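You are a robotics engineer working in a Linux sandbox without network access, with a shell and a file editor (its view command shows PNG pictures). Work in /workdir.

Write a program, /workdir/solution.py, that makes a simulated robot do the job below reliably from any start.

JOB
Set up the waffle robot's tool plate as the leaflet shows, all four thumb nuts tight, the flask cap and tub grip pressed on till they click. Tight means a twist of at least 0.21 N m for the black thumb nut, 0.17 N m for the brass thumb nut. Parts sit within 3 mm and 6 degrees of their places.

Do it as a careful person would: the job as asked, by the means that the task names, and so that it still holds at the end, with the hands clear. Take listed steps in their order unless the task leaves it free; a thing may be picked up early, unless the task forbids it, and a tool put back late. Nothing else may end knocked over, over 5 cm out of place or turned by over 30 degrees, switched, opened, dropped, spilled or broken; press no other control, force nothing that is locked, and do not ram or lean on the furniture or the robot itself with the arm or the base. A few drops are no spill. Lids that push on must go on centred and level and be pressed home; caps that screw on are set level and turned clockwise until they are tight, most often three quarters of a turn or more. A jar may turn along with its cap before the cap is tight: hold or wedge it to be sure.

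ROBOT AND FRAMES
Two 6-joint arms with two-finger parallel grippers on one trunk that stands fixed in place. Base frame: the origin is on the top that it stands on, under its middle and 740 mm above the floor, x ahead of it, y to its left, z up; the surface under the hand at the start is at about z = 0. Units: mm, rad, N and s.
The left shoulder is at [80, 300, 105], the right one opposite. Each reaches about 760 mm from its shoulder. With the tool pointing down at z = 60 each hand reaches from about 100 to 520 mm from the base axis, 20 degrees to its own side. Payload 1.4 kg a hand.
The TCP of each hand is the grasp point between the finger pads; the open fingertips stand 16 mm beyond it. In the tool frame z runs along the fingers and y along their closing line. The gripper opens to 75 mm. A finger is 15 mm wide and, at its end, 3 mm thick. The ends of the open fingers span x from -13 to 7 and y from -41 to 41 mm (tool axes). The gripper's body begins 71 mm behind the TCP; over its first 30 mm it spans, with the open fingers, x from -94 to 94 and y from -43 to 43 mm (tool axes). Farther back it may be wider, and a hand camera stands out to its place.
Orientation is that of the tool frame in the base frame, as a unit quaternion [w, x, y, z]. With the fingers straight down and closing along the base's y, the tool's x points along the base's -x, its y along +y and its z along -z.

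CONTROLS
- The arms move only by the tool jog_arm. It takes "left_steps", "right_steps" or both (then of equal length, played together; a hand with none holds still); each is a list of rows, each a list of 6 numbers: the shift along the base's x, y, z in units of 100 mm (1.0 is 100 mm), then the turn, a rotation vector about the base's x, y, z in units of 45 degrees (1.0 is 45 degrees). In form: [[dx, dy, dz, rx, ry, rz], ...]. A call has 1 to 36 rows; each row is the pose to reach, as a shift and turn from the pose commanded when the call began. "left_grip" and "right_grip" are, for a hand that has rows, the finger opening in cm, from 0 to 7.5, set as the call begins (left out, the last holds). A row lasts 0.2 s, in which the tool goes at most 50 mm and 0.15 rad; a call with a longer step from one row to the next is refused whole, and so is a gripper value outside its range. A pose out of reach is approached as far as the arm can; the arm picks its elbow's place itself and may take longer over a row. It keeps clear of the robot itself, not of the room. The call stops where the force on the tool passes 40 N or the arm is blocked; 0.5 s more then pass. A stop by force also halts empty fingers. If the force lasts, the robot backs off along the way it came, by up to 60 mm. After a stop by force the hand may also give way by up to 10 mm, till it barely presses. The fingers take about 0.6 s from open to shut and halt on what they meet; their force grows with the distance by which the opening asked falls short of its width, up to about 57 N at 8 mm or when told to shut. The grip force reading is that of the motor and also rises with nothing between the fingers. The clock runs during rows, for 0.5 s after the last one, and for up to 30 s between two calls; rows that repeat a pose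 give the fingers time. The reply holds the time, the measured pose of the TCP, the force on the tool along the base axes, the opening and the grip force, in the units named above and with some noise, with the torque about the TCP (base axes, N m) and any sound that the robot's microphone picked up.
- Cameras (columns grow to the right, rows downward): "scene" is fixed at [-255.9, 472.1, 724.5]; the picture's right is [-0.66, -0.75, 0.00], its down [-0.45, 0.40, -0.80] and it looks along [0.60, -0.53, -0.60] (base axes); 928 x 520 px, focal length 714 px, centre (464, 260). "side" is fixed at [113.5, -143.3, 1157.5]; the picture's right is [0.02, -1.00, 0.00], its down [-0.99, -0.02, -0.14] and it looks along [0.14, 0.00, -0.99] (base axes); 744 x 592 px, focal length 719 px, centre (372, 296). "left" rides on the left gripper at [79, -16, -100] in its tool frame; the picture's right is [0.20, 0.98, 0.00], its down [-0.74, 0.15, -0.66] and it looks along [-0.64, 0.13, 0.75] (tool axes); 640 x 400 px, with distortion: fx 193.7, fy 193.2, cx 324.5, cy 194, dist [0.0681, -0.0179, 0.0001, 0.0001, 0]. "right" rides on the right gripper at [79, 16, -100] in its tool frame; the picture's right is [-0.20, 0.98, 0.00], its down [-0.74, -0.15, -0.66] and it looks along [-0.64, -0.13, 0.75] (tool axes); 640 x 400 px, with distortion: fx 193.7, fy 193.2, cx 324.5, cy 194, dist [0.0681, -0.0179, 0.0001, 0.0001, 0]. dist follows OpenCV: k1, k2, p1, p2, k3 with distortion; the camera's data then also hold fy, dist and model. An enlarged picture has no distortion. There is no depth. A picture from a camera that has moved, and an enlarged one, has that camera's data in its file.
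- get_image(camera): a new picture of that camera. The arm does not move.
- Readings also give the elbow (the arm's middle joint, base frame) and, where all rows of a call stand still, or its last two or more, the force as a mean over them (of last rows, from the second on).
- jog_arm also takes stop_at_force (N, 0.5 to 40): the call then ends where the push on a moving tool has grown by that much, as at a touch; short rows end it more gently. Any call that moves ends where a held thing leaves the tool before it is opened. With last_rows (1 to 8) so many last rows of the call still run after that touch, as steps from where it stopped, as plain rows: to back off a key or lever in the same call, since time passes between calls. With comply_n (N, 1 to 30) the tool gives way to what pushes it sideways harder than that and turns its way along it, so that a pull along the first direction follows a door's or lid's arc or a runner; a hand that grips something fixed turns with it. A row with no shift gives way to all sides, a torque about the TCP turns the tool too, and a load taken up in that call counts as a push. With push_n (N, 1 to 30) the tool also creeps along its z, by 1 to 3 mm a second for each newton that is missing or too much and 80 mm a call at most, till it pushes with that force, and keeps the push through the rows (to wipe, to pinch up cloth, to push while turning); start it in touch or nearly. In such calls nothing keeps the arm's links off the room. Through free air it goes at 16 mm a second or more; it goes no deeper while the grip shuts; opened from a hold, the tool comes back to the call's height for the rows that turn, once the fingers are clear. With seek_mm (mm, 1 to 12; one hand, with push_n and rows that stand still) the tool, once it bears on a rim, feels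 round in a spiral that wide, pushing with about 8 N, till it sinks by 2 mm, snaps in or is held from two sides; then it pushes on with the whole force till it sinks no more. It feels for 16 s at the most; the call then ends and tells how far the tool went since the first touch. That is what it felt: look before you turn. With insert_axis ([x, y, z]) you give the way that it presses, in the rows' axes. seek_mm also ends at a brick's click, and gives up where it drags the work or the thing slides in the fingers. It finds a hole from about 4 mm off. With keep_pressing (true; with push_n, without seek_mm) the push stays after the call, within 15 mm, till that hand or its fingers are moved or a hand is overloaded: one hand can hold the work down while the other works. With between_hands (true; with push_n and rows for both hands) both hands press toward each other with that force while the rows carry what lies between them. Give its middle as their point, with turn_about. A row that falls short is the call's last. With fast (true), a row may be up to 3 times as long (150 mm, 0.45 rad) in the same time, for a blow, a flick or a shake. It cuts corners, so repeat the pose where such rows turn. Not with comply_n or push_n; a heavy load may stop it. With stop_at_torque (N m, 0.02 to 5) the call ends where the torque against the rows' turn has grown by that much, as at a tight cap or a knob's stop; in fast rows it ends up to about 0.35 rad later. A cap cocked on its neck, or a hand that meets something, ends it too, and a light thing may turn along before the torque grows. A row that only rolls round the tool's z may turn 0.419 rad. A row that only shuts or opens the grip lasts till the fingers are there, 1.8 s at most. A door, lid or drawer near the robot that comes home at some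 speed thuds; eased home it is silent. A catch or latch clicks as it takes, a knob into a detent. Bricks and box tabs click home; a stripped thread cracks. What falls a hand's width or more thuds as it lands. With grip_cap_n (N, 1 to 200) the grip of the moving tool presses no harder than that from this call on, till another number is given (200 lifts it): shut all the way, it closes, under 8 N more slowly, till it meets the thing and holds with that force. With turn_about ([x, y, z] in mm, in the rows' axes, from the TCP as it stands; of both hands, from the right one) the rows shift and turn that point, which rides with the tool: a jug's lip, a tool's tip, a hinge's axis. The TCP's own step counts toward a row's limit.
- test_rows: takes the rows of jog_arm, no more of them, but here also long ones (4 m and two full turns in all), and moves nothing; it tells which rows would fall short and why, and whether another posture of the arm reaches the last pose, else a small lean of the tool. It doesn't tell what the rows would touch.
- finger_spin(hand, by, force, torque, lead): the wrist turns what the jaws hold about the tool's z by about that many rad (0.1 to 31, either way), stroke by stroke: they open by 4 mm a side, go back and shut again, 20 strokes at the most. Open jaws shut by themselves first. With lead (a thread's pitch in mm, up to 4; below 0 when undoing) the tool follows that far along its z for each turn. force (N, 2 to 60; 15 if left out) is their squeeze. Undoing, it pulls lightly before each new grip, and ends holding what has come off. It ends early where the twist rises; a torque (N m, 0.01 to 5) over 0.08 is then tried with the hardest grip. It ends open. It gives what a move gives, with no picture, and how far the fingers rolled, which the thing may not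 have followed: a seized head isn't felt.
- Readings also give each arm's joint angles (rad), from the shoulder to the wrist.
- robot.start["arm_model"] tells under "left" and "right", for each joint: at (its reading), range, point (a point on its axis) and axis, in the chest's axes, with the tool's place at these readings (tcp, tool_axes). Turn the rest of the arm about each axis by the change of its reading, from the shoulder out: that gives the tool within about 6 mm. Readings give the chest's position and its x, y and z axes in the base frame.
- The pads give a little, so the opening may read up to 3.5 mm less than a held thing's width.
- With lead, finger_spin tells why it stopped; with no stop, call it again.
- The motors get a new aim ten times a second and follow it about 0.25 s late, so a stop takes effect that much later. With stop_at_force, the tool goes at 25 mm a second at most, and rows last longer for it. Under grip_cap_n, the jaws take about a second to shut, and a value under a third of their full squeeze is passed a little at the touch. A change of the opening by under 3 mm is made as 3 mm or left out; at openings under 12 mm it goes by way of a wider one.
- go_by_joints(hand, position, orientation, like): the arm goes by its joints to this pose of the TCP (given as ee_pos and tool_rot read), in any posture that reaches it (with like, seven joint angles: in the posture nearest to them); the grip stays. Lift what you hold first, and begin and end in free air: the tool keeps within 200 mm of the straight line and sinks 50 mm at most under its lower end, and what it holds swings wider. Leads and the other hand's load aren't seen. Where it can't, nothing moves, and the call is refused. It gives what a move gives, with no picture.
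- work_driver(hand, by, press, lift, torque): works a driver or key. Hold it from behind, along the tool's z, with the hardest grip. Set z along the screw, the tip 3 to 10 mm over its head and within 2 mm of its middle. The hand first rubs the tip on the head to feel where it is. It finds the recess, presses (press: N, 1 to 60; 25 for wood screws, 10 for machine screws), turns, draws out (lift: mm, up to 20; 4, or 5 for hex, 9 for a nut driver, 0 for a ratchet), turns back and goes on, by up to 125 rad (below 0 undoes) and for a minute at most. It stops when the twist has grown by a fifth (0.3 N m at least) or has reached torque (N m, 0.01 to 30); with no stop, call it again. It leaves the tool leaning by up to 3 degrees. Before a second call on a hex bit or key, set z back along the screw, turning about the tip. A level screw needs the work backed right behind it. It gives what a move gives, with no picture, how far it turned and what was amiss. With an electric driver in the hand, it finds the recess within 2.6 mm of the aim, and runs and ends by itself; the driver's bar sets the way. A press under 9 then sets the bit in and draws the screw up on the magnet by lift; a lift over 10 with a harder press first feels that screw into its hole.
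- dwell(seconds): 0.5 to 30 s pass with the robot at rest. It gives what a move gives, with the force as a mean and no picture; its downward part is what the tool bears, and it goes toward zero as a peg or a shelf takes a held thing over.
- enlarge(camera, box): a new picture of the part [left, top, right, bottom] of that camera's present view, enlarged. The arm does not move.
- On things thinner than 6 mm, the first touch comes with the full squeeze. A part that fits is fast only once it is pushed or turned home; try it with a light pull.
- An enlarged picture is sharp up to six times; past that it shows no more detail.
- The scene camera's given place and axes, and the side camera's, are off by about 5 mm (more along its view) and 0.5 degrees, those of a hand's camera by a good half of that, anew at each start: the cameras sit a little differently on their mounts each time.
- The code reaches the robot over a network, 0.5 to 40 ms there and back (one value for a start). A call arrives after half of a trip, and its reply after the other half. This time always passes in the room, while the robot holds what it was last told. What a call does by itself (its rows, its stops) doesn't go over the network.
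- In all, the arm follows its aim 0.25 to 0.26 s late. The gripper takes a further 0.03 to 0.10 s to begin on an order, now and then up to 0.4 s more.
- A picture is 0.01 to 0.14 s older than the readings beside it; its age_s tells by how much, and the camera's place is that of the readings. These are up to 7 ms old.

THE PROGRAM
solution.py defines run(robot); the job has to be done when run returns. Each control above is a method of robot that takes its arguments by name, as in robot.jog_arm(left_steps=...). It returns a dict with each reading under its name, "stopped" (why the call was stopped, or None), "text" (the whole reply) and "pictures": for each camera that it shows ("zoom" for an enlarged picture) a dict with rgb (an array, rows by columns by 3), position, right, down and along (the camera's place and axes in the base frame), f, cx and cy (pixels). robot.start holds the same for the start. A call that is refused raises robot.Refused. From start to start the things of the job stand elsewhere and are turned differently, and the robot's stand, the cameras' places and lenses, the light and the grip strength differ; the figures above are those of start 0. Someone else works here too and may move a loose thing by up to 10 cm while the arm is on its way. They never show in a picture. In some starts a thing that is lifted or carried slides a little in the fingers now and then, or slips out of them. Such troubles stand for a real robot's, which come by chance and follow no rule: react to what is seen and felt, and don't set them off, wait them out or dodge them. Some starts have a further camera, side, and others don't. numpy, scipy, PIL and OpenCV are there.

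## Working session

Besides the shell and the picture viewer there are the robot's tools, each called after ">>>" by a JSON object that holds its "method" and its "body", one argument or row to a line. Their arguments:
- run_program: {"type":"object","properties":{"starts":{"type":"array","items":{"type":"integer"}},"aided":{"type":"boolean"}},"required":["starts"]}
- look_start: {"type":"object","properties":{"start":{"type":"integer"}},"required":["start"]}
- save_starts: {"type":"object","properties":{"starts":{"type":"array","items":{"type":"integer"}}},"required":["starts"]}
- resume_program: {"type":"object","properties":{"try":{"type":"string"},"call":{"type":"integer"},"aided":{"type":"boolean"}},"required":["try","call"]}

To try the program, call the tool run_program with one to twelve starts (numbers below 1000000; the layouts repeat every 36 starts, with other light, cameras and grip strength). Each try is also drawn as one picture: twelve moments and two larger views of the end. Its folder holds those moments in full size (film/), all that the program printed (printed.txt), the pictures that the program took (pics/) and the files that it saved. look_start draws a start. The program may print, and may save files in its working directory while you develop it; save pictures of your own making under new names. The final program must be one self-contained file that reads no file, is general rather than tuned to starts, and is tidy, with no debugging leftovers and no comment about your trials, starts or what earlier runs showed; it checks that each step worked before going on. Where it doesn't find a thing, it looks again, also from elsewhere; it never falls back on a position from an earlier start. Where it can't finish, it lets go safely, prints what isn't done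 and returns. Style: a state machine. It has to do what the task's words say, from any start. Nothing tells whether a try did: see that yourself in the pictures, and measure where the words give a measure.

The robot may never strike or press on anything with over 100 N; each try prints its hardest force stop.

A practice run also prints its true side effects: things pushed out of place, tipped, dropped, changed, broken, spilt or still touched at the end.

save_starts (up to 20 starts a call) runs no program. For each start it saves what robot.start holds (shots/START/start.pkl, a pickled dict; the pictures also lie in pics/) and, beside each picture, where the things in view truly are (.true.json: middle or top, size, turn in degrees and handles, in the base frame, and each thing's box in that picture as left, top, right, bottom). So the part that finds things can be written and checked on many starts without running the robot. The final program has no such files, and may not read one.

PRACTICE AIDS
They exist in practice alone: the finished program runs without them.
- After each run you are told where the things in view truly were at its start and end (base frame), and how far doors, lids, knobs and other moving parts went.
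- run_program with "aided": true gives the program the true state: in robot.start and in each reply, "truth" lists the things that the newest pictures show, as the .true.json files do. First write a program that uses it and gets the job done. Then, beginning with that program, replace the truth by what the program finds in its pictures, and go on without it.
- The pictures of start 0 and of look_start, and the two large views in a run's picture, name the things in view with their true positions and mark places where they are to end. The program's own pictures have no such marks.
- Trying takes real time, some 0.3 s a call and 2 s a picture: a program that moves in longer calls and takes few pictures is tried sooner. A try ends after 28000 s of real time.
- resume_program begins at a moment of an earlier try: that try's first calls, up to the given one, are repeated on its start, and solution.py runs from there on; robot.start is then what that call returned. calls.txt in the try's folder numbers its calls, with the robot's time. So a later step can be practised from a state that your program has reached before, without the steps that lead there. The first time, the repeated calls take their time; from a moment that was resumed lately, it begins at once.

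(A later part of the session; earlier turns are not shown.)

```bash
cd /workdir && cat dev/hooks.py dev/load.py dev/ed.py solution.py tmp/lg.sh; cat dev/cfg.json
```

```text
"""Development wrapper: logs calls, states and annotated views; supports resuming."""
import sys,os,time,pickle,json,traceback,copy,re
os.environ.setdefault('OMP_NUM_THREADS','1')
sys.path[:0]=['/workdir/src','/workdir/dev']
import j_job
from j_job import *
from data import draw
from PIL import Image
CFG=json.load(open('/workdir/dev/cfg.json'))
T0=time.time();LOG=None;N=[0];V=[0]
def log(*a):
    LOG.write('[%d|%ds] '%(N[0],time.time()-T0)+' '.join(str(x) for x in a)+'\n');LOG.flush()
def f(v,d=1): return '['+' '.join('%.*f'%(d,x) for x in v)+']'
def tw(t): return f(t[:3])+f(t[3:]/DEG)
STD=re.compile(r'^(t|(left|right)_[a-z_ ]+|chest [a-z]+|(left|right) joints allow.*):')
class Proxy:
    def __init__(s,r): s.r=r;s.start=r.start;s.Refused=r.Refused
    def __getattr__(s,n):
        if n.startswith('__'): raise AttributeError(n)
        def call(**k):
            N[0]+=1
            r=getattr(s.r,n)(**k)
            if n not in('enlarge','get_image'):
                h=k.get('hand') or ('left' if 'left_steps' in k else 'right')
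                extra=' | '.join(l for l in r['text'].split('\n') if l and not STD.match(l))
                o={a:(round(b,2) if isinstance(b,float) else b) for a,b in k.items() if not a.endswith('steps') and a!='hand'}
                rows=k.get(h+'_steps')
                if h+'_ee_pos' in r: log('   ',n[:6],h[0],len(rows) if rows else '',f(np.array(rows[-1][:3])*100) if rows else '',o or '','->',f(r[h+'_ee_pos']),'F',f(r[h+'_force'],0),'M',f(r[h+'_moment'],2),'gap',r[h+'_finger_gap'],r[h+'_gripper_force'],(r['stopped'] or '')[:90],extra[:60] if r['stopped'] else extra,'t%d'%r['t'])
                else: log('   ',n,r['text'][:400])
                if r.get('truth'): TRUTH[:]=r['truth']
            return r
        return call
TRUTH=[]
_obs=World.observe
def observe(w,v):
    S=_obs(w,v);V[0]+=1
    log('  view',V[0],v.camera,' '.join('%s %.2f'%(b.kind.name,s) for b,s in S.items()))
    if CFG.get('pics',1):
        im=draw(w,v,1);Image.fromarray(im).save('v%03d.jpg'%V[0],quality=85)
    if CFG.get('keep'): pickle.dump((v.camera,v.rgb,v.given,v.focal,v.centre,v.pose,v.screens and [m for _,m in v.screens],[(b.kind.name,w.pose(b),b.hand) for b in w.found()]),open('v%03d.pkl'%V[0],'wb'))
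    J=JOB[0]
    if J.body is not None and J.move is not None and J.body.hand and J.steps: log('      held err',tw(twist_between(J.target(),w.pose(J.body))),'slide',tw(twist_between(inv(J.move.grasp),J.body.local)))
    return S
World.observe=observe
_abs=World._absorb
def absorb(w,v,b,fit,gate):
    r=_abs(w,v,b,fit,gate)
    if not r and fit.support>0.6: log('      gated',b.kind.name,'%.2f %d/%d'%(fit.support,w.surprise,gate))
    return r
World._absorb=absorb
_play=Rig.play
def play(rig,hand,rows,*a,**k):
    try: return _play(rig,hand,rows,*a,**k)
    finally:
        if len(rows): log('      at',f((read_pose(rig.reply,hand)-tool_pose(hand,rows[-1]))[:3,3]))
Rig.play=play
JOB=[None]
class P(pickle.Pickler):
    def persistent_id(s,o):
        if isinstance(o,Kind): return ('kind',o.name)
        if isinstance(o,Proxy): return ('robot',)
        if isinstance(o,Grasps): return ('grasps',o.kind.name)
class U(pickle.Unpickler):
    def persistent_load(s,p):
        if p[0]=='robot': return s.robot
        k=KINDS.get(p[1],OPEN_FINGERS)
        return k if p[0]=='kind' else Grasps(k)
def save(J,name):
    with open('s%04d_%s.pkl'%(N[0],name),'wb') as o: P(o).dump((J,V[0]))
def wrap(name):
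    fn=getattr(Job,name)
    def state(J,*a):
        if not a:
            with open('s%04d_%s.pkl'%(N[0],name),'wb') as o: P(o).dump((J,V[0])) if name in CFG.get('save',['choose','press','lose_load','search','put_back','back_off']) else None
            if not os.path.getsize(o.name): os.remove(o.name)
        m=J.move;info=''
        if name=='approach':
            T=J.grasp_pose();info='%s %s w%d tilt %d skew %d at %s -> %s'%(J.body.kind.name,m.hand,m.width,np.degrees(np.arcsin(-T[2,0])),m.skew/DEG,f(J.body.local[:3,3],0),'final' if m.final else f(m.target[:3,3],0))
        if name=='choose' and J.steps:
            info='%s try %d missing %s'%(J.step.label,J.tries,[b.kind.name for b in J.world.missing()])
            if J.step.label==CFG.get('stop'): log('STOP');return None
        if name in('release','press','insert') and J.body.hand: info=tw(twist_between(J.target(),J.world.pose(J.body)))
        if name in('check','run_down','tighten','reach_nut'): info=f((J.body.local-J.goal())[:3,3])+' %.1f'%(J.body.kind.mismatch(J.body.local,J.goal())[1]/DEG)
        log(name.upper(),info)
        try: r=fn(J,*a)
        except (Slipped,Blocked) as e: log('!!',type(e).__name__);raise
        return r
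    def outer(J,*a):
        return state(J,*a)
    outer.__name__=name
    setattr(Job,name,outer)
src=open('/workdir/src/j_job.py').read()
STATES=re.findall(r'def (\w+)\(self\)',src[src.index('# -- the states'):])
for n in STATES:
    if n not in CFG.get('nolog',[]): wrap(n)
def run(robot):
    global LOG,T0
    LOG=open('log.txt','w');T0=time.time();N[0]=V[0]=0;R=Proxy(robot)
    try:
        if CFG.get('resume') and robot.start.get('t',0)>0:
            u=U(open('/workdir/runs/'+CFG['resume'],'rb'));u.robot=R;J,V[0]=u.load();JOB[0]=J
            m=re.search(r's(\d+)_(\w+)\.pkl',CFG['resume']);N[0]=int(m[1]);first=getattr(J,CFG.get('state') or m[2])
            if CFG.get('fresh_steps',1): J.steps=[s for s in leaflet_steps() if s.label in [x.label for x in J.steps]]
            if CFG.get('script'): exec(open(CFG['script']).read(),dict(globals(),J=J,R=R));return
            J.survey=first;J.run()
        else:
            J=JOB[0]=Job(R)
            if CFG.get('skip'): J.steps=[s for s in J.steps if not any(k in s.label for k in CFG['skip'])]
            if CFG.get('script'): J.survey();exec(open(CFG['script']).read(),dict(globals(),J=J,R=R))
            else: J.run()
    except Exception: log(traceback.format_exc());print(traceback.format_exc()[-900:])
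    import resource;print('real',round(time.time()-T0),'cpu',round(time.process_time()),'MB',resource.getrusage(0).ru_maxrss//1024)
import sys,glob
sys.path[:0]=['/workdir/src','/workdir/dev']
from hooks import *
def load(p):
    u=U(open(glob.glob('/workdir/runs/'+p+'*')[0],'rb'));u.robot=None
    return u.load()[0]
def show(J,names=None):
    P=inv(J.world.named('plate')[0].local)
    for b in J.world.found():
        if (b.fitted or b.hand) and not names or names and b.kind.name in names:
            T=P@J.world.pose(b);print('  %-7s'%b.kind.name,f(T[:3,3]),f(rotvec(T)/DEG))
from data import draw
def pics(run):
    out=[]
    for j in sorted(glob.glob('/workdir/runs/%s/pics/*_zoom.json'%run)):
        d=json.load(open(j));d['file']=j[:-4]+'png';out.append(d)
    return out
def last_view(J,run,hand=None):
    hand=hand or J.hand;p=(read_pose(J.rig.reply,hand)@camera_mount(hand))[:3,3]
    d=min(pics(run),key=lambda d:norm(np.array(d['position'])-p))
    d['rgb']=np.array(Image.open(d['file']).convert('RGB'))
    return J.rig._view(hand,d),d['file']
def overlay(v,items,sc=2,gamma=0.7,rad=10):
    im=(255*(v.rgb/255.)**gamma).astype(np.uint8)
    im=cv2.resize(im,None,fx=sc,fy=sc,interpolation=cv2.INTER_CUBIC)
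    for P,c in items:
        u,z=v.project(P)
        for p in u[(z>10)&v.within(u)]: cv2.circle(im,tuple(int(round(x*16)) for x in (p+.5)*sc-.5),rad,c,-1,cv2.LINE_AA,4)
    return im
def onplane(v,T,px,axis,value):
    "back-project pixel to the plane local[axis]=value"
    e=apply(inv(T),v.eye);d=T[:3,:3].T@v.pose[:3,:3]@np.r_[(np.array(px)-v.centre)/v.focal,1]
    return e+d*(value-e[axis])/d[axis]
def sub(fn,a,b,n=1):
    p='/workdir/src/'+fn;s=open(p).read();assert s.count(a)>=1,(fn,a)
    assert n==0 or s.count(a)==1,('ambiguous',fn,a)
    open(p,'w').write(s.replace(a,b))
def between(fn,a,b,new):
    p='/workdir/src/'+fn;s=open(p).read();i=s.index(a);j=s.index(b,i) if b else len(s)
    open(p,'w').write(s[:i]+new+s[j:])
import sys
sys.path.insert(0,'/workdir/dev')
from hooks import run
#!/bin/bash
cat /workdir/runs/$1*/log.txt | cut -c1-${2:-250} | sed 's/jog_ar //' | paste -sd' ' | sed 's/\[[0-9]*|[0-9]*s\] *at/ at/g; s/\[\([0-9]*\)|[0-9]*s\] */\n\1 /g'
{"keep":0,"skip":["nut","fork","skewer"]}
```

```bash
cd /workdir && cat src/d_views.py src/a_geometry.py src/b_kinematics.py
```

```text
from c_shapes import *

# ------------------------------------------------------------------------------------- views


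def picture_pose(picture):
    axes = np.array([picture['right'], picture['down'], picture['along']], float).T
    left, _, right = np.linalg.svd(axes)
    return frame(left @ right, picture['position'])


def lens_matrix(picture):
    return np.array([[picture['f'], 0, picture['cx'] - 0.5],
                     [0, picture.get('fy', picture['f']), picture['cy'] - 0.5], [0, 0, 1]])


def stitch(whole, tiles):
    """One undistorted picture from enlarged tiles, with the exposure of the whole picture."""
    focal = float(np.median([tile['f'] for tile in tiles]))
    starts = [-np.array([tile['cx'], tile['cy']]) / tile['f'] for tile in tiles]
    ends = [start + np.array(tile['rgb'].shape[1::-1]) / tile['f']
            for start, tile in zip(starts, tiles)]
    low, high = np.min(starts, 0), np.max(ends, 0)
    result = dict(whole, f=focal, fy=focal, cx=-low[0] * focal, cy=-low[1] * focal)
    size = tuple(int(extent) for extent in (high - low) * focal)

    def warped(picture):
        lens = np.array(picture.get('dist', np.zeros(5)))
        u, v = cv2.initUndistortRectifyMap(lens_matrix(picture), lens, None, lens_matrix(result),
                                           size, cv2.CV_32F)
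        height, width = picture['rgb'].shape[:2]
        rgb = cv2.remap(picture['rgb'], u, v, cv2.INTER_CUBIC, borderMode=cv2.BORDER_REPLICATE)
        return rgb.astype(np.float32), np.minimum(np.minimum(u, width - 1 - u),
                                                  np.minimum(v, height - 1 - v))

    backdrop, depth = warped(whole)
    total, weights = backdrop * 1e-3, np.full(depth.shape, 1e-3, np.float32)
    for tile in tiles:
        rgb, inside = warped(tile)
        shared = ((inside > 0) & (depth > 0) & (rgb[..., 0] < 240))[::4, ::4]
        gain = (backdrop[::4, ::4][shared].sum(0) + 1) / (rgb[::4, ::4][shared].sum(0) + 1)
        weight = np.clip(inside, 0, 30) ** 2
        total += rgb * gain * weight[..., None]
        weights += weight
    result['rgb'] = np.clip(total / weights[..., None], 0, 255).astype(np.uint8)
    result['blank'] = (weights < 0.5) & (depth < 0)
    return result


class View:
    """An undistorted picture with the present estimate of its camera's pose."""

    def __init__(self, camera, picture):
        self.camera = camera
        self.given = picture_pose(picture)
        self.pose = self.given
        self.focal, self.centre = picture['f'], lens_matrix(picture)[:2, 2]
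        self.rgb = picture['rgb']
        self.size = np.array(self.rgb.shape[1::-1])
        self.blocked = picture.get('blank', np.zeros(self.rgb.shape[:2])).astype(np.uint8)
        self.screens = []  # (shape, pose in the camera's frame) of the camera's own hand
        self.cache = {}

    @property
    def eye(self):
        return self.pose[:3, 3]

    def project(self, points):
        """Pixels and depths of points."""
        local = (points - self.eye) @ self.pose[:3, :3]
        depth = np.maximum(local[..., 2], 1e-3)
        return local[..., :2] / depth[..., None] * self.focal + self.centre, depth

    def scale_at(self, point):
        """Pixels for each mm at a point."""
        return self.focal / max(self.project(point)[1], 30.0)

    def lookup(self, image, pixels):
        """The image's values at the pixels; it may be a reduced copy of the picture."""
        ratio = image.shape[1] / self.size[0]
        u = np.clip((pixels[..., 0] + 0.5) * ratio, 0, image.shape[1] - 1).astype(np.int32)
        v = np.clip((pixels[..., 1] + 0.5) * ratio, 0, image.shape[0] - 1).astype(np.int32)
        return image[v, u]

    def within(self, pixels):
        return ((pixels > 3) & (pixels < self.size - 4)).all(-1)

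    def shows(self, points):
        """Which points lie in the picture, clear of the robot's arms."""
        pixels, depth = self.project(points)
        return self.within(pixels) & (depth > 20) & (self.lookup(self.blocked, pixels) == 0)

    def fill(self, image, corners, value=1):
        """Paints the outline of a convex solid."""
        pixels, depth = self.project(corners)
        pixels = np.clip(pixels[depth > 10], -3e4, 3e4)
        if len(pixels) > 2:
            cv2.fillConvexPoly(image, cv2.convexHull(pixels.round().astype(np.int32)), value)

    def smooth(self, sigma):
        if ('smooth', sigma) not in self.cache:
            blurred = cv2.GaussianBlur(self.rgb.astype(np.float32), (0, 0), sigma)
            self.cache['smooth', sigma] = blurred
        return self.cache['smooth', sigma]

    def edge_field(self, blur):
        """Edges as vectors at twice their normal's angle, spread over about so many pixels."""
        level = int(np.clip(round(2 * np.log2(max(blur, 1.0))), 0, 11))
        if ('field', level) not in self.cache:
            sigma = 2 ** (level / 2)
            step = max(1, int(sigma / 2))
            image = self._thin_edges()
            if step > 1:
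                image = cv2.resize(image, None, fx=1 / step, fy=1 / step,
                                   interpolation=cv2.INTER_AREA)
            image = cv2.GaussianBlur(image, (0, 0), sigma / step) * (2.5 * sigma)
            image /= np.maximum(1, np.hypot(image[..., :1], image[..., 1:]))
            image[[0, -1]], image[:, [0, -1]] = 0, 0
            self.cache['field', level] = np.ascontiguousarray(image).view(np.complex64)[..., 0]
        return self.cache['field', level]

    def _thin_edges(self):
        if 'thin' not in self.cache:
            image = self.smooth(1.2)
            floor = cv2.transform(image, np.full((1, 3), 0.05 / 3))[..., None] + 4
            gx, gy = (cv2.Sobel(image, -1, *order) * 0.225 / floor for order in ((1, 0), (0, 1)))
            thin = cv2.Canny((gx * 200).astype(np.int16), (gy * 200).astype(np.int16), 50, 90,
                             L2gradient=True)
            where = np.nonzero((thin > 0) & (self.blocked == 0))
            gx, gy = gx[where], gy[where]
            xx, xy, yy = (gx * gx).sum(1), (gx * gy).sum(1), (gy * gy).sum(1)
            self.cache['thin'] = np.zeros((*thin.shape, 2), np.float32)
            self.cache['thin'][where] = np.c_[xx - yy, 2 * xy] / (xx + yy + 0.6)[:, None]
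        return self.cache['thin']

    def nearest_edges(self, pixels, normals, reach):
        """How far along each normal the likeliest edge lies (pixels), and its strength (0 to 1)."""
        sigma, step = (0.7, 0.5) if reach < 5 else (1.2, 1.0) if reach < 12 else (2.0, 2.0)
        count = int(np.ceil(reach / step)) + 2
        offsets = np.arange(-count, count + 1) * step
        line = pixels[:, None] + normals[:, None] * offsets[:, None]
        profile = 0
        for aside in (-1.5, 0, 1.5):
            spots = (line + aside * sigma * normals[:, None, ::-1] * (1, -1)).astype(np.float32)
            profile = profile + cv2.remap(self.smooth(sigma), spots, None, cv2.INTER_LINEAR,
                                          borderMode=cv2.BORDER_REPLICATE) / 3
        slope = norm(profile[:, 2:] - profile[:, :-2]) * (sigma + 0.6) / (2 * step)
        before, here, after, offsets = slope[:, :-2], slope[:, 1:-1], slope[:, 2:], offsets[2:-2]
        contrast = (here / (profile[:, 2:-2].mean(2) * 0.05 + 4)) ** 2
        strength = np.where((here >= before) & (here > after), contrast / (contrast + 1), 0)
        merit = strength * (here / (here.max(1, keepdims=True) + 1e-6)) ** 0.3
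        best = np.arange(len(pixels)), (merit * np.exp(-1.4 * (offsets / reach) ** 2)).argmax(1)
        bend = np.minimum(before[best] - 2 * here[best] + after[best], -1e-6)
        fraction = np.clip(0.5 * (before[best] - after[best]) / bend, -0.5, 0.5)
        return offsets[best[1]] + step * fraction, strength[best]


def visible_edges(view, shape, pose, others=()):
    """Points and tangents (six columns) of the edges that a posed shape shows in a view."""
    points, tangents = shape.edges(apply(inv(pose), view.eye))
    edges = np.c_[apply(pose, points), tangents @ pose[:3, :3].T]
    sight = unit(edges[:, :3] - view.eye)
    edges = edges[view.shows(edges[:, :3]) & (abs((sight * edges[:, 3:]).sum(1)) < 0.96)]
    screens = [(other, view.pose @ place, 1.0) for other, place in view.screens]
    for other, place, grow in screens + [(*each, 0.3) for each in others]:
        if len(edges):
            back = inv(place)
            edges = edges[~other.hides(apply(back, edges[:, :3]), apply(back, view.eye), grow)]
    return edges


def moved(edges, motion):
    return np.c_[apply(motion, edges[:, :3]), edges[:, 3:] @ motion[:3, :3].T]


def about(point, twist):
    """The motion of a twist about a point."""
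    return nudged(shift(*point), twist) @ shift(*-point)


def edge_normals(view, edges):
    """The edges' pixels, their normals in the picture, and the pixels that a mm moves them."""
    pixels, depth = view.project(edges[:, :3])
    normals = unit(view.project(edges[:, :3] + 0.1 * edges[:, 3:])[0] - pixels)[:, ::-1] * (-1, 1)
    axes = view.pose[:3, :3]
    off_axis = ((pixels - view.centre) * normals).sum(1)[:, None]
    return pixels, normals, (normals @ axes[:, :2].T * view.focal - off_axis * axes[:, 2]) / depth[:, None]


def doubled(normals):
    """Multiplying an edge field by these and taking the real part tells how well it agrees."""
    return ((normals[..., 0] - 1j * normals[..., 1]) ** 2).astype(np.complex64)


def edge_spread(view, edges, centre, cov):
    """The standard deviation (pixels) that an uncertain twist gives the edges' places."""
    gains = edge_normals(view, edges)[2]
    rows = np.c_[gains, np.cross(edges[:, :3] - centre, gains)]
    return float(np.sqrt(np.percentile(((rows @ cov) * rows).sum(1), 90)))


def search(view, edges, centre, cov):
    """The likely twist about a centre that lays the edges best on those of the picture."""
    spread = edge_spread(view, edges, centre, cov)
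    finest = max(1.5, 0.6 * view.scale_at(centre))
    if spread < finest:
        return np.zeros(6)
    random = np.random.default_rng(0)
    edges = edges[random.permutation(len(edges))[:260]]
    agreement = doubled(edge_normals(view, edges)[1])
    values, vectors = np.linalg.eigh(cov)
    root = vectors * np.sqrt(np.maximum(values, 0))
    seeds, width, count = np.zeros((1, 6)), 1.2, 3000 if spread > 5 * finest else 800
    while True:
        blur = max(finest, spread * width / 4.5)
        draws = np.r_[seeds, np.repeat(seeds, count // len(seeds), 0)]
        draws[len(seeds):] += width * random.standard_normal((len(draws) - len(seeds), 6))
        twists = draws @ root.T
        turns = Rotation.from_rotvec(twists[:, 3:]).as_matrix()
        points = (edges[:, :3] - centre) @ turns.transpose(0, 2, 1) + centre + twists[:, None, :3]
        scores = (view.lookup(view.edge_field(blur), view.project(points)[0]) * agreement).real
        order = np.argsort(0.002 * (draws ** 2).sum(1) - scores.mean(1))
        if spread * width < 1.5 * finest:
            return twists[order[0]]
        seeds, width, count = draws[order[:12]], width / 2.2, 720


@dataclass
class Fit:
    """Where a picture puts some edges."""
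    motion: np.ndarray  # takes them from where they were expected to where they are seen
    information: np.ndarray  # of a further twist about the moved centre
    pull: np.ndarray  # the information times the further twist that the picture alone asks for
    support: float  # the share of the edges that the picture shows


def refine(view, edges, centre, cov, start, rounds=(2.5, 2.0, 1.5, 1.2, 1.0, 1.0)):
    """Fits edges to a picture by a twist that is expected within cov of the start."""
    scale = view.scale_at(centre)
    twist, unit_reach = np.zeros(6), max(2.0, 0.8 * scale)
    for widen in rounds:
        motion = about(centre + start[:3], twist) @ about(centre, start)
        now = moved(edges, motion)
        pixels, normals, gains = edge_normals(view, now)
        offsets, strengths = view.nearest_edges(pixels, normals, unit_reach * widen)
        closeness = 1 / (1 + (offsets / (0.35 * unit_reach * widen)) ** 2)
        weights = strengths * closeness / (3 * (0.4 ** 2 + (0.12 * scale) ** 2))
        rows = np.c_[gains, np.cross(now[:, :3] - apply(motion, centre), gains)]
        information, pull = rows.T @ (rows * weights[:, None]), rows.T @ (weights * offsets)
        twist = np.linalg.solve(np.eye(6) + cov @ information, cov @ (pull + information @ twist))
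    near = np.exp(-(offsets / (0.6 * unit_reach)) ** 4)
    return Fit(motion, information, pull, float(np.mean(np.minimum(1, 1.6 * strengths) * near)))


def ball_points(centre, radius):
    return centre + radius * unit(grid(*[(-1, 0, 1)] * 3))


def block_robot(view, links):
    """Marks where the arms (their links' frames, by hand) and the camera pole hide the table."""
    rods = [((0, 0, 0), (0, 0, 60), 60), ((0, 0, 60), (-300, 0, 800), 35)]
    for hand, frames in links.items():
        yaw, upper, elbow, pitch, swing, roll, tool = frames[:, :3, 3]
        rods += [(yaw * (1, 1, 0), yaw, 48), (upper, elbow, 55)]
        if hand != view.camera:
            knee = apply(frames[2], (20, 0, 60))
            rods += [(elbow, knee, 60), (knee, pitch, 45), (pitch, swing, 50),
                     (swing, apply(frames[4], (90, 0, 0)), 40),
                     (roll, apply(frames[6], (-44, 0, -75)), 50),
                     (apply(frames[6], (-30, -45, -60)), apply(frames[6], (-30, 45, -60)), 50),
                     (apply(frames[6], (0, -25, -10)), apply(frames[6], (0, 25, -10)), 30),
                     (apply(frames[6], (0, 0, -115)), apply(frames[6], (88, 0, -111)), 32)]
    for start, end, radius in rods:
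        stops = np.linspace(start, end, 5)
        for pair in zip(stops, stops[1:]):
            view.fill(view.blocked, np.vstack([ball_points(stop, radius) for stop in pair]))
"""Sets up the waffle robot's tool plate as its leaflet shows.

The parts are found by fitting edge models to the cameras' pictures. One Kalman filter holds
their poses together with the errors of both arms and of all cameras, and every picture refines
it. A planner picks grasps and stopovers, and a state machine takes the parts through the
leaflet's steps, checking each one. Lengths are in mm and angles in rad.
"""
import copy
import itertools
from dataclasses import dataclass
from functools import cached_property

import cv2
import numpy as np
from scipy.spatial import ConvexHull
from scipy.spatial.transform import Rotation

# ---------------------------------------------------------------------------------- geometry

DEG = np.pi / 180
X, Y, Z = np.eye(3)


def rot(vector):
    """The rotation matrix of a rotation vector."""
    return cv2.Rodrigues(np.array(vector, float))[0]


def rotvec(matrix):
    """The rotation vector of a rotation matrix or of a pose."""
    return Rotation.from_matrix(matrix[..., :3, :3]).as_rotvec()


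def frame(rotation=np.eye(3), origin=(0, 0, 0)):
    pose = np.eye(4)
    pose[:3, :3], pose[:3, 3] = rotation, origin
    return pose


def shift(x=0.0, y=0.0, z=0.0):
    return frame(origin=(x, y, z))


def turn(axis, angle):
    return frame(rot(axis * angle))


def inv(pose):
    rotation = pose[:3, :3].T
    return frame(rotation, -rotation @ pose[:3, 3])


def apply(pose, points):
    return np.asarray(points, float) @ pose[:3, :3].T + pose[:3, 3]


def nudged(pose, twist):
    """The pose shifted by twist[:3] and turned about its own origin by twist[3:]."""
    return frame(rot(twist[3:]) @ pose[:3, :3], pose[:3, 3] + twist[:3])


def twist_between(start, end):
    """The twist that nudges one pose into another."""
    return np.r_[end[:3, 3] - start[:3, 3], rotvec(end[:3, :3] @ start[:3, :3].T)]


def lever(offset):
    """Takes a twist about one point to the same motion about the point at this offset."""
    x, y, z = offset
    matrix = np.eye(6)
    matrix[:3, 3:] = [[0, z, -y], [-z, 0, x], [y, -x, 0]]
    return matrix


def both(rotation):
    """Turns both halves of a twist into other axes."""
    return np.kron(np.eye(2), rotation[:3, :3])


def heading(pose):
    return np.arctan2(pose[1, 0], pose[0, 0])


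def norm(vectors):
    return np.linalg.norm(vectors, axis=-1)


def unit(vectors):
    return vectors / (norm(vectors)[..., None] + 1e-12)


def grid(*axes):
    """All combinations of the values on the axes, one in each row."""
    return np.stack(np.meshgrid(*axes, indexing='ij'), -1).reshape(-1, len(axes)).astype(float)
from a_geometry import *

# -------------------------------------------------------------------------------- kinematics
# The joints are counted as yaw, shoulder, elbow, pitch, swing and roll. With all at zero the
# upper arm stands upright, the forearm points ahead and the fingers point down.

SIDES = {'left': 1, 'right': -1}
FINGERS_DOWN = np.diag([-1.0, 1.0, -1.0, 1.0])
JOINT_AXES = np.array([Z, Y, Y, Y, X, Z])
UPPER_ARM, FOREARM, WRIST, TCP = 264.0, (245.0, 0.0, 60.0), 74.0, (-44.0, 0.0, -166.3)
LINKS = np.array([(0, 0, 0), (20, 0, 0), (0, 0, UPPER_ARM), FOREARM, (0, 0, -WRIST), (0, 0, 0)])
JOINT_LOW = np.array([-2.58, -1.536, -1.536, -3.107, -1.536, -2.059])
JOINT_HIGH = np.array([2.58, 2.059, 1.483, -0.035, 1.536, 2.059])
FLANGE = shift(*TCP) @ FINGERS_DOWN


def shoulder(hand):
    return np.array([60.0, 300.0 * SIDES[hand], 105.0])


def posture(hand, degrees):
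    """Joint readings from those of the right arm, in degrees."""
    return np.array(degrees) * DEG * (1 if hand == 'right' else np.array([-1, 1, 1, 1, -1, -1]))


def link_frames(hand, joints):
    """The frames of the six links and of the tool."""
    frames = [shift(*shoulder(hand))]
    for axis, link, angle in zip(JOINT_AXES, LINKS, joints):
        frames.append(frames[-1] @ frame(rot(axis * angle), link))
    return frames[1:] + [frames[-1] @ FLANGE]


def tool_pose(hand, joints):
    return link_frames(hand, joints)[-1]


def solve_joints(hand, poses, offsets=0.0):
    """The joint readings for one or many tool poses, and how far they keep from their limits."""
    links = poses @ inv(FLANGE)
    x, y, z = np.moveaxis(links[..., :3, 3] - shoulder(hand), -1, 0)
    yaw = np.arctan2(y, x)
    cos, sin = np.cos(yaw)[..., None], np.sin(yaw)[..., None]
    ahead = cos * links[..., 0, :3] + sin * links[..., 1, :3]
    aside = cos * links[..., 1, :3] - sin * links[..., 0, :3]
    swing = np.arcsin(np.clip(-aside[..., 2], -1, 1))
    roll = np.arctan2(aside[..., 0], aside[..., 1])
    pitch = np.arctan2(ahead[..., 2], links[..., 2, 2])
    out = np.hypot(x, y) - LINKS[1, 0] + WRIST * np.sin(pitch)
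    up = z + WRIST * np.cos(pitch)
    forearm = norm(FOREARM)
    cosine = (out ** 2 + up ** 2 - UPPER_ARM ** 2 - forearm ** 2) / (2 * UPPER_ARM * forearm)
    bend = np.arccos(np.clip(cosine, -1, 1))
    lean = np.arctan2(out, up) - np.arctan2(forearm * np.sin(bend),
                                            UPPER_ARM + forearm * np.cos(bend))
    elbow = bend - np.arctan2(FOREARM[0], FOREARM[2])
    joints = np.stack([yaw, lean, elbow, pitch - lean - elbow, swing, roll], -1) - offsets
    spare = np.minimum(joints - JOINT_LOW, JOINT_HIGH - joints).min(-1)
    return joints, np.minimum(spare, (bend - 20 * DEG) / 3)


def gravity_torques(frames):
    """Roughly what the arm's own weight asks of each joint (N m)."""
    masses = ((1.2, (0, 0, 132)), (1.0, (120, 0, 50)), (0.4, (0, 0, 0)), (0.4, (0, 0, 0)),
              (0.7, (-10, 0, -70)))
    torques, weight, moment = np.zeros(6), 0.0, np.zeros(3)
    for joint in range(5, 0, -1):
        mass, centre = masses[joint - 1]
        weight += mass
        moment += mass * apply(frames[joint], centre)
        arm = moment - weight * frames[joint][:3, 3]
        axis = frames[joint][:3, :3] @ JOINT_AXES[joint]
        torques[joint] = 9.81e-3 * (axis[1] * arm[0] - axis[0] * arm[1])
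    return torques


def read_pose(reply, hand):
    rotation = Rotation.from_quat(np.roll(reply[hand + '_tool_rot'], -1)).as_matrix()
    return frame(rotation, reply[hand + '_ee_pos'])


def camera_mount(hand):
    """The hand camera's frame (right, down, along) in the tool frame."""
    side = SIDES[hand]
    along = unit(np.array([-0.6428, 0.1333 * side, 0.7543]))
    down = unit(np.cross(along, (0.203 * side, 0.9792, 0)))
    return frame(np.c_[np.cross(down, along), down, along], (78.7, -16.3 * side, -99.7))
```

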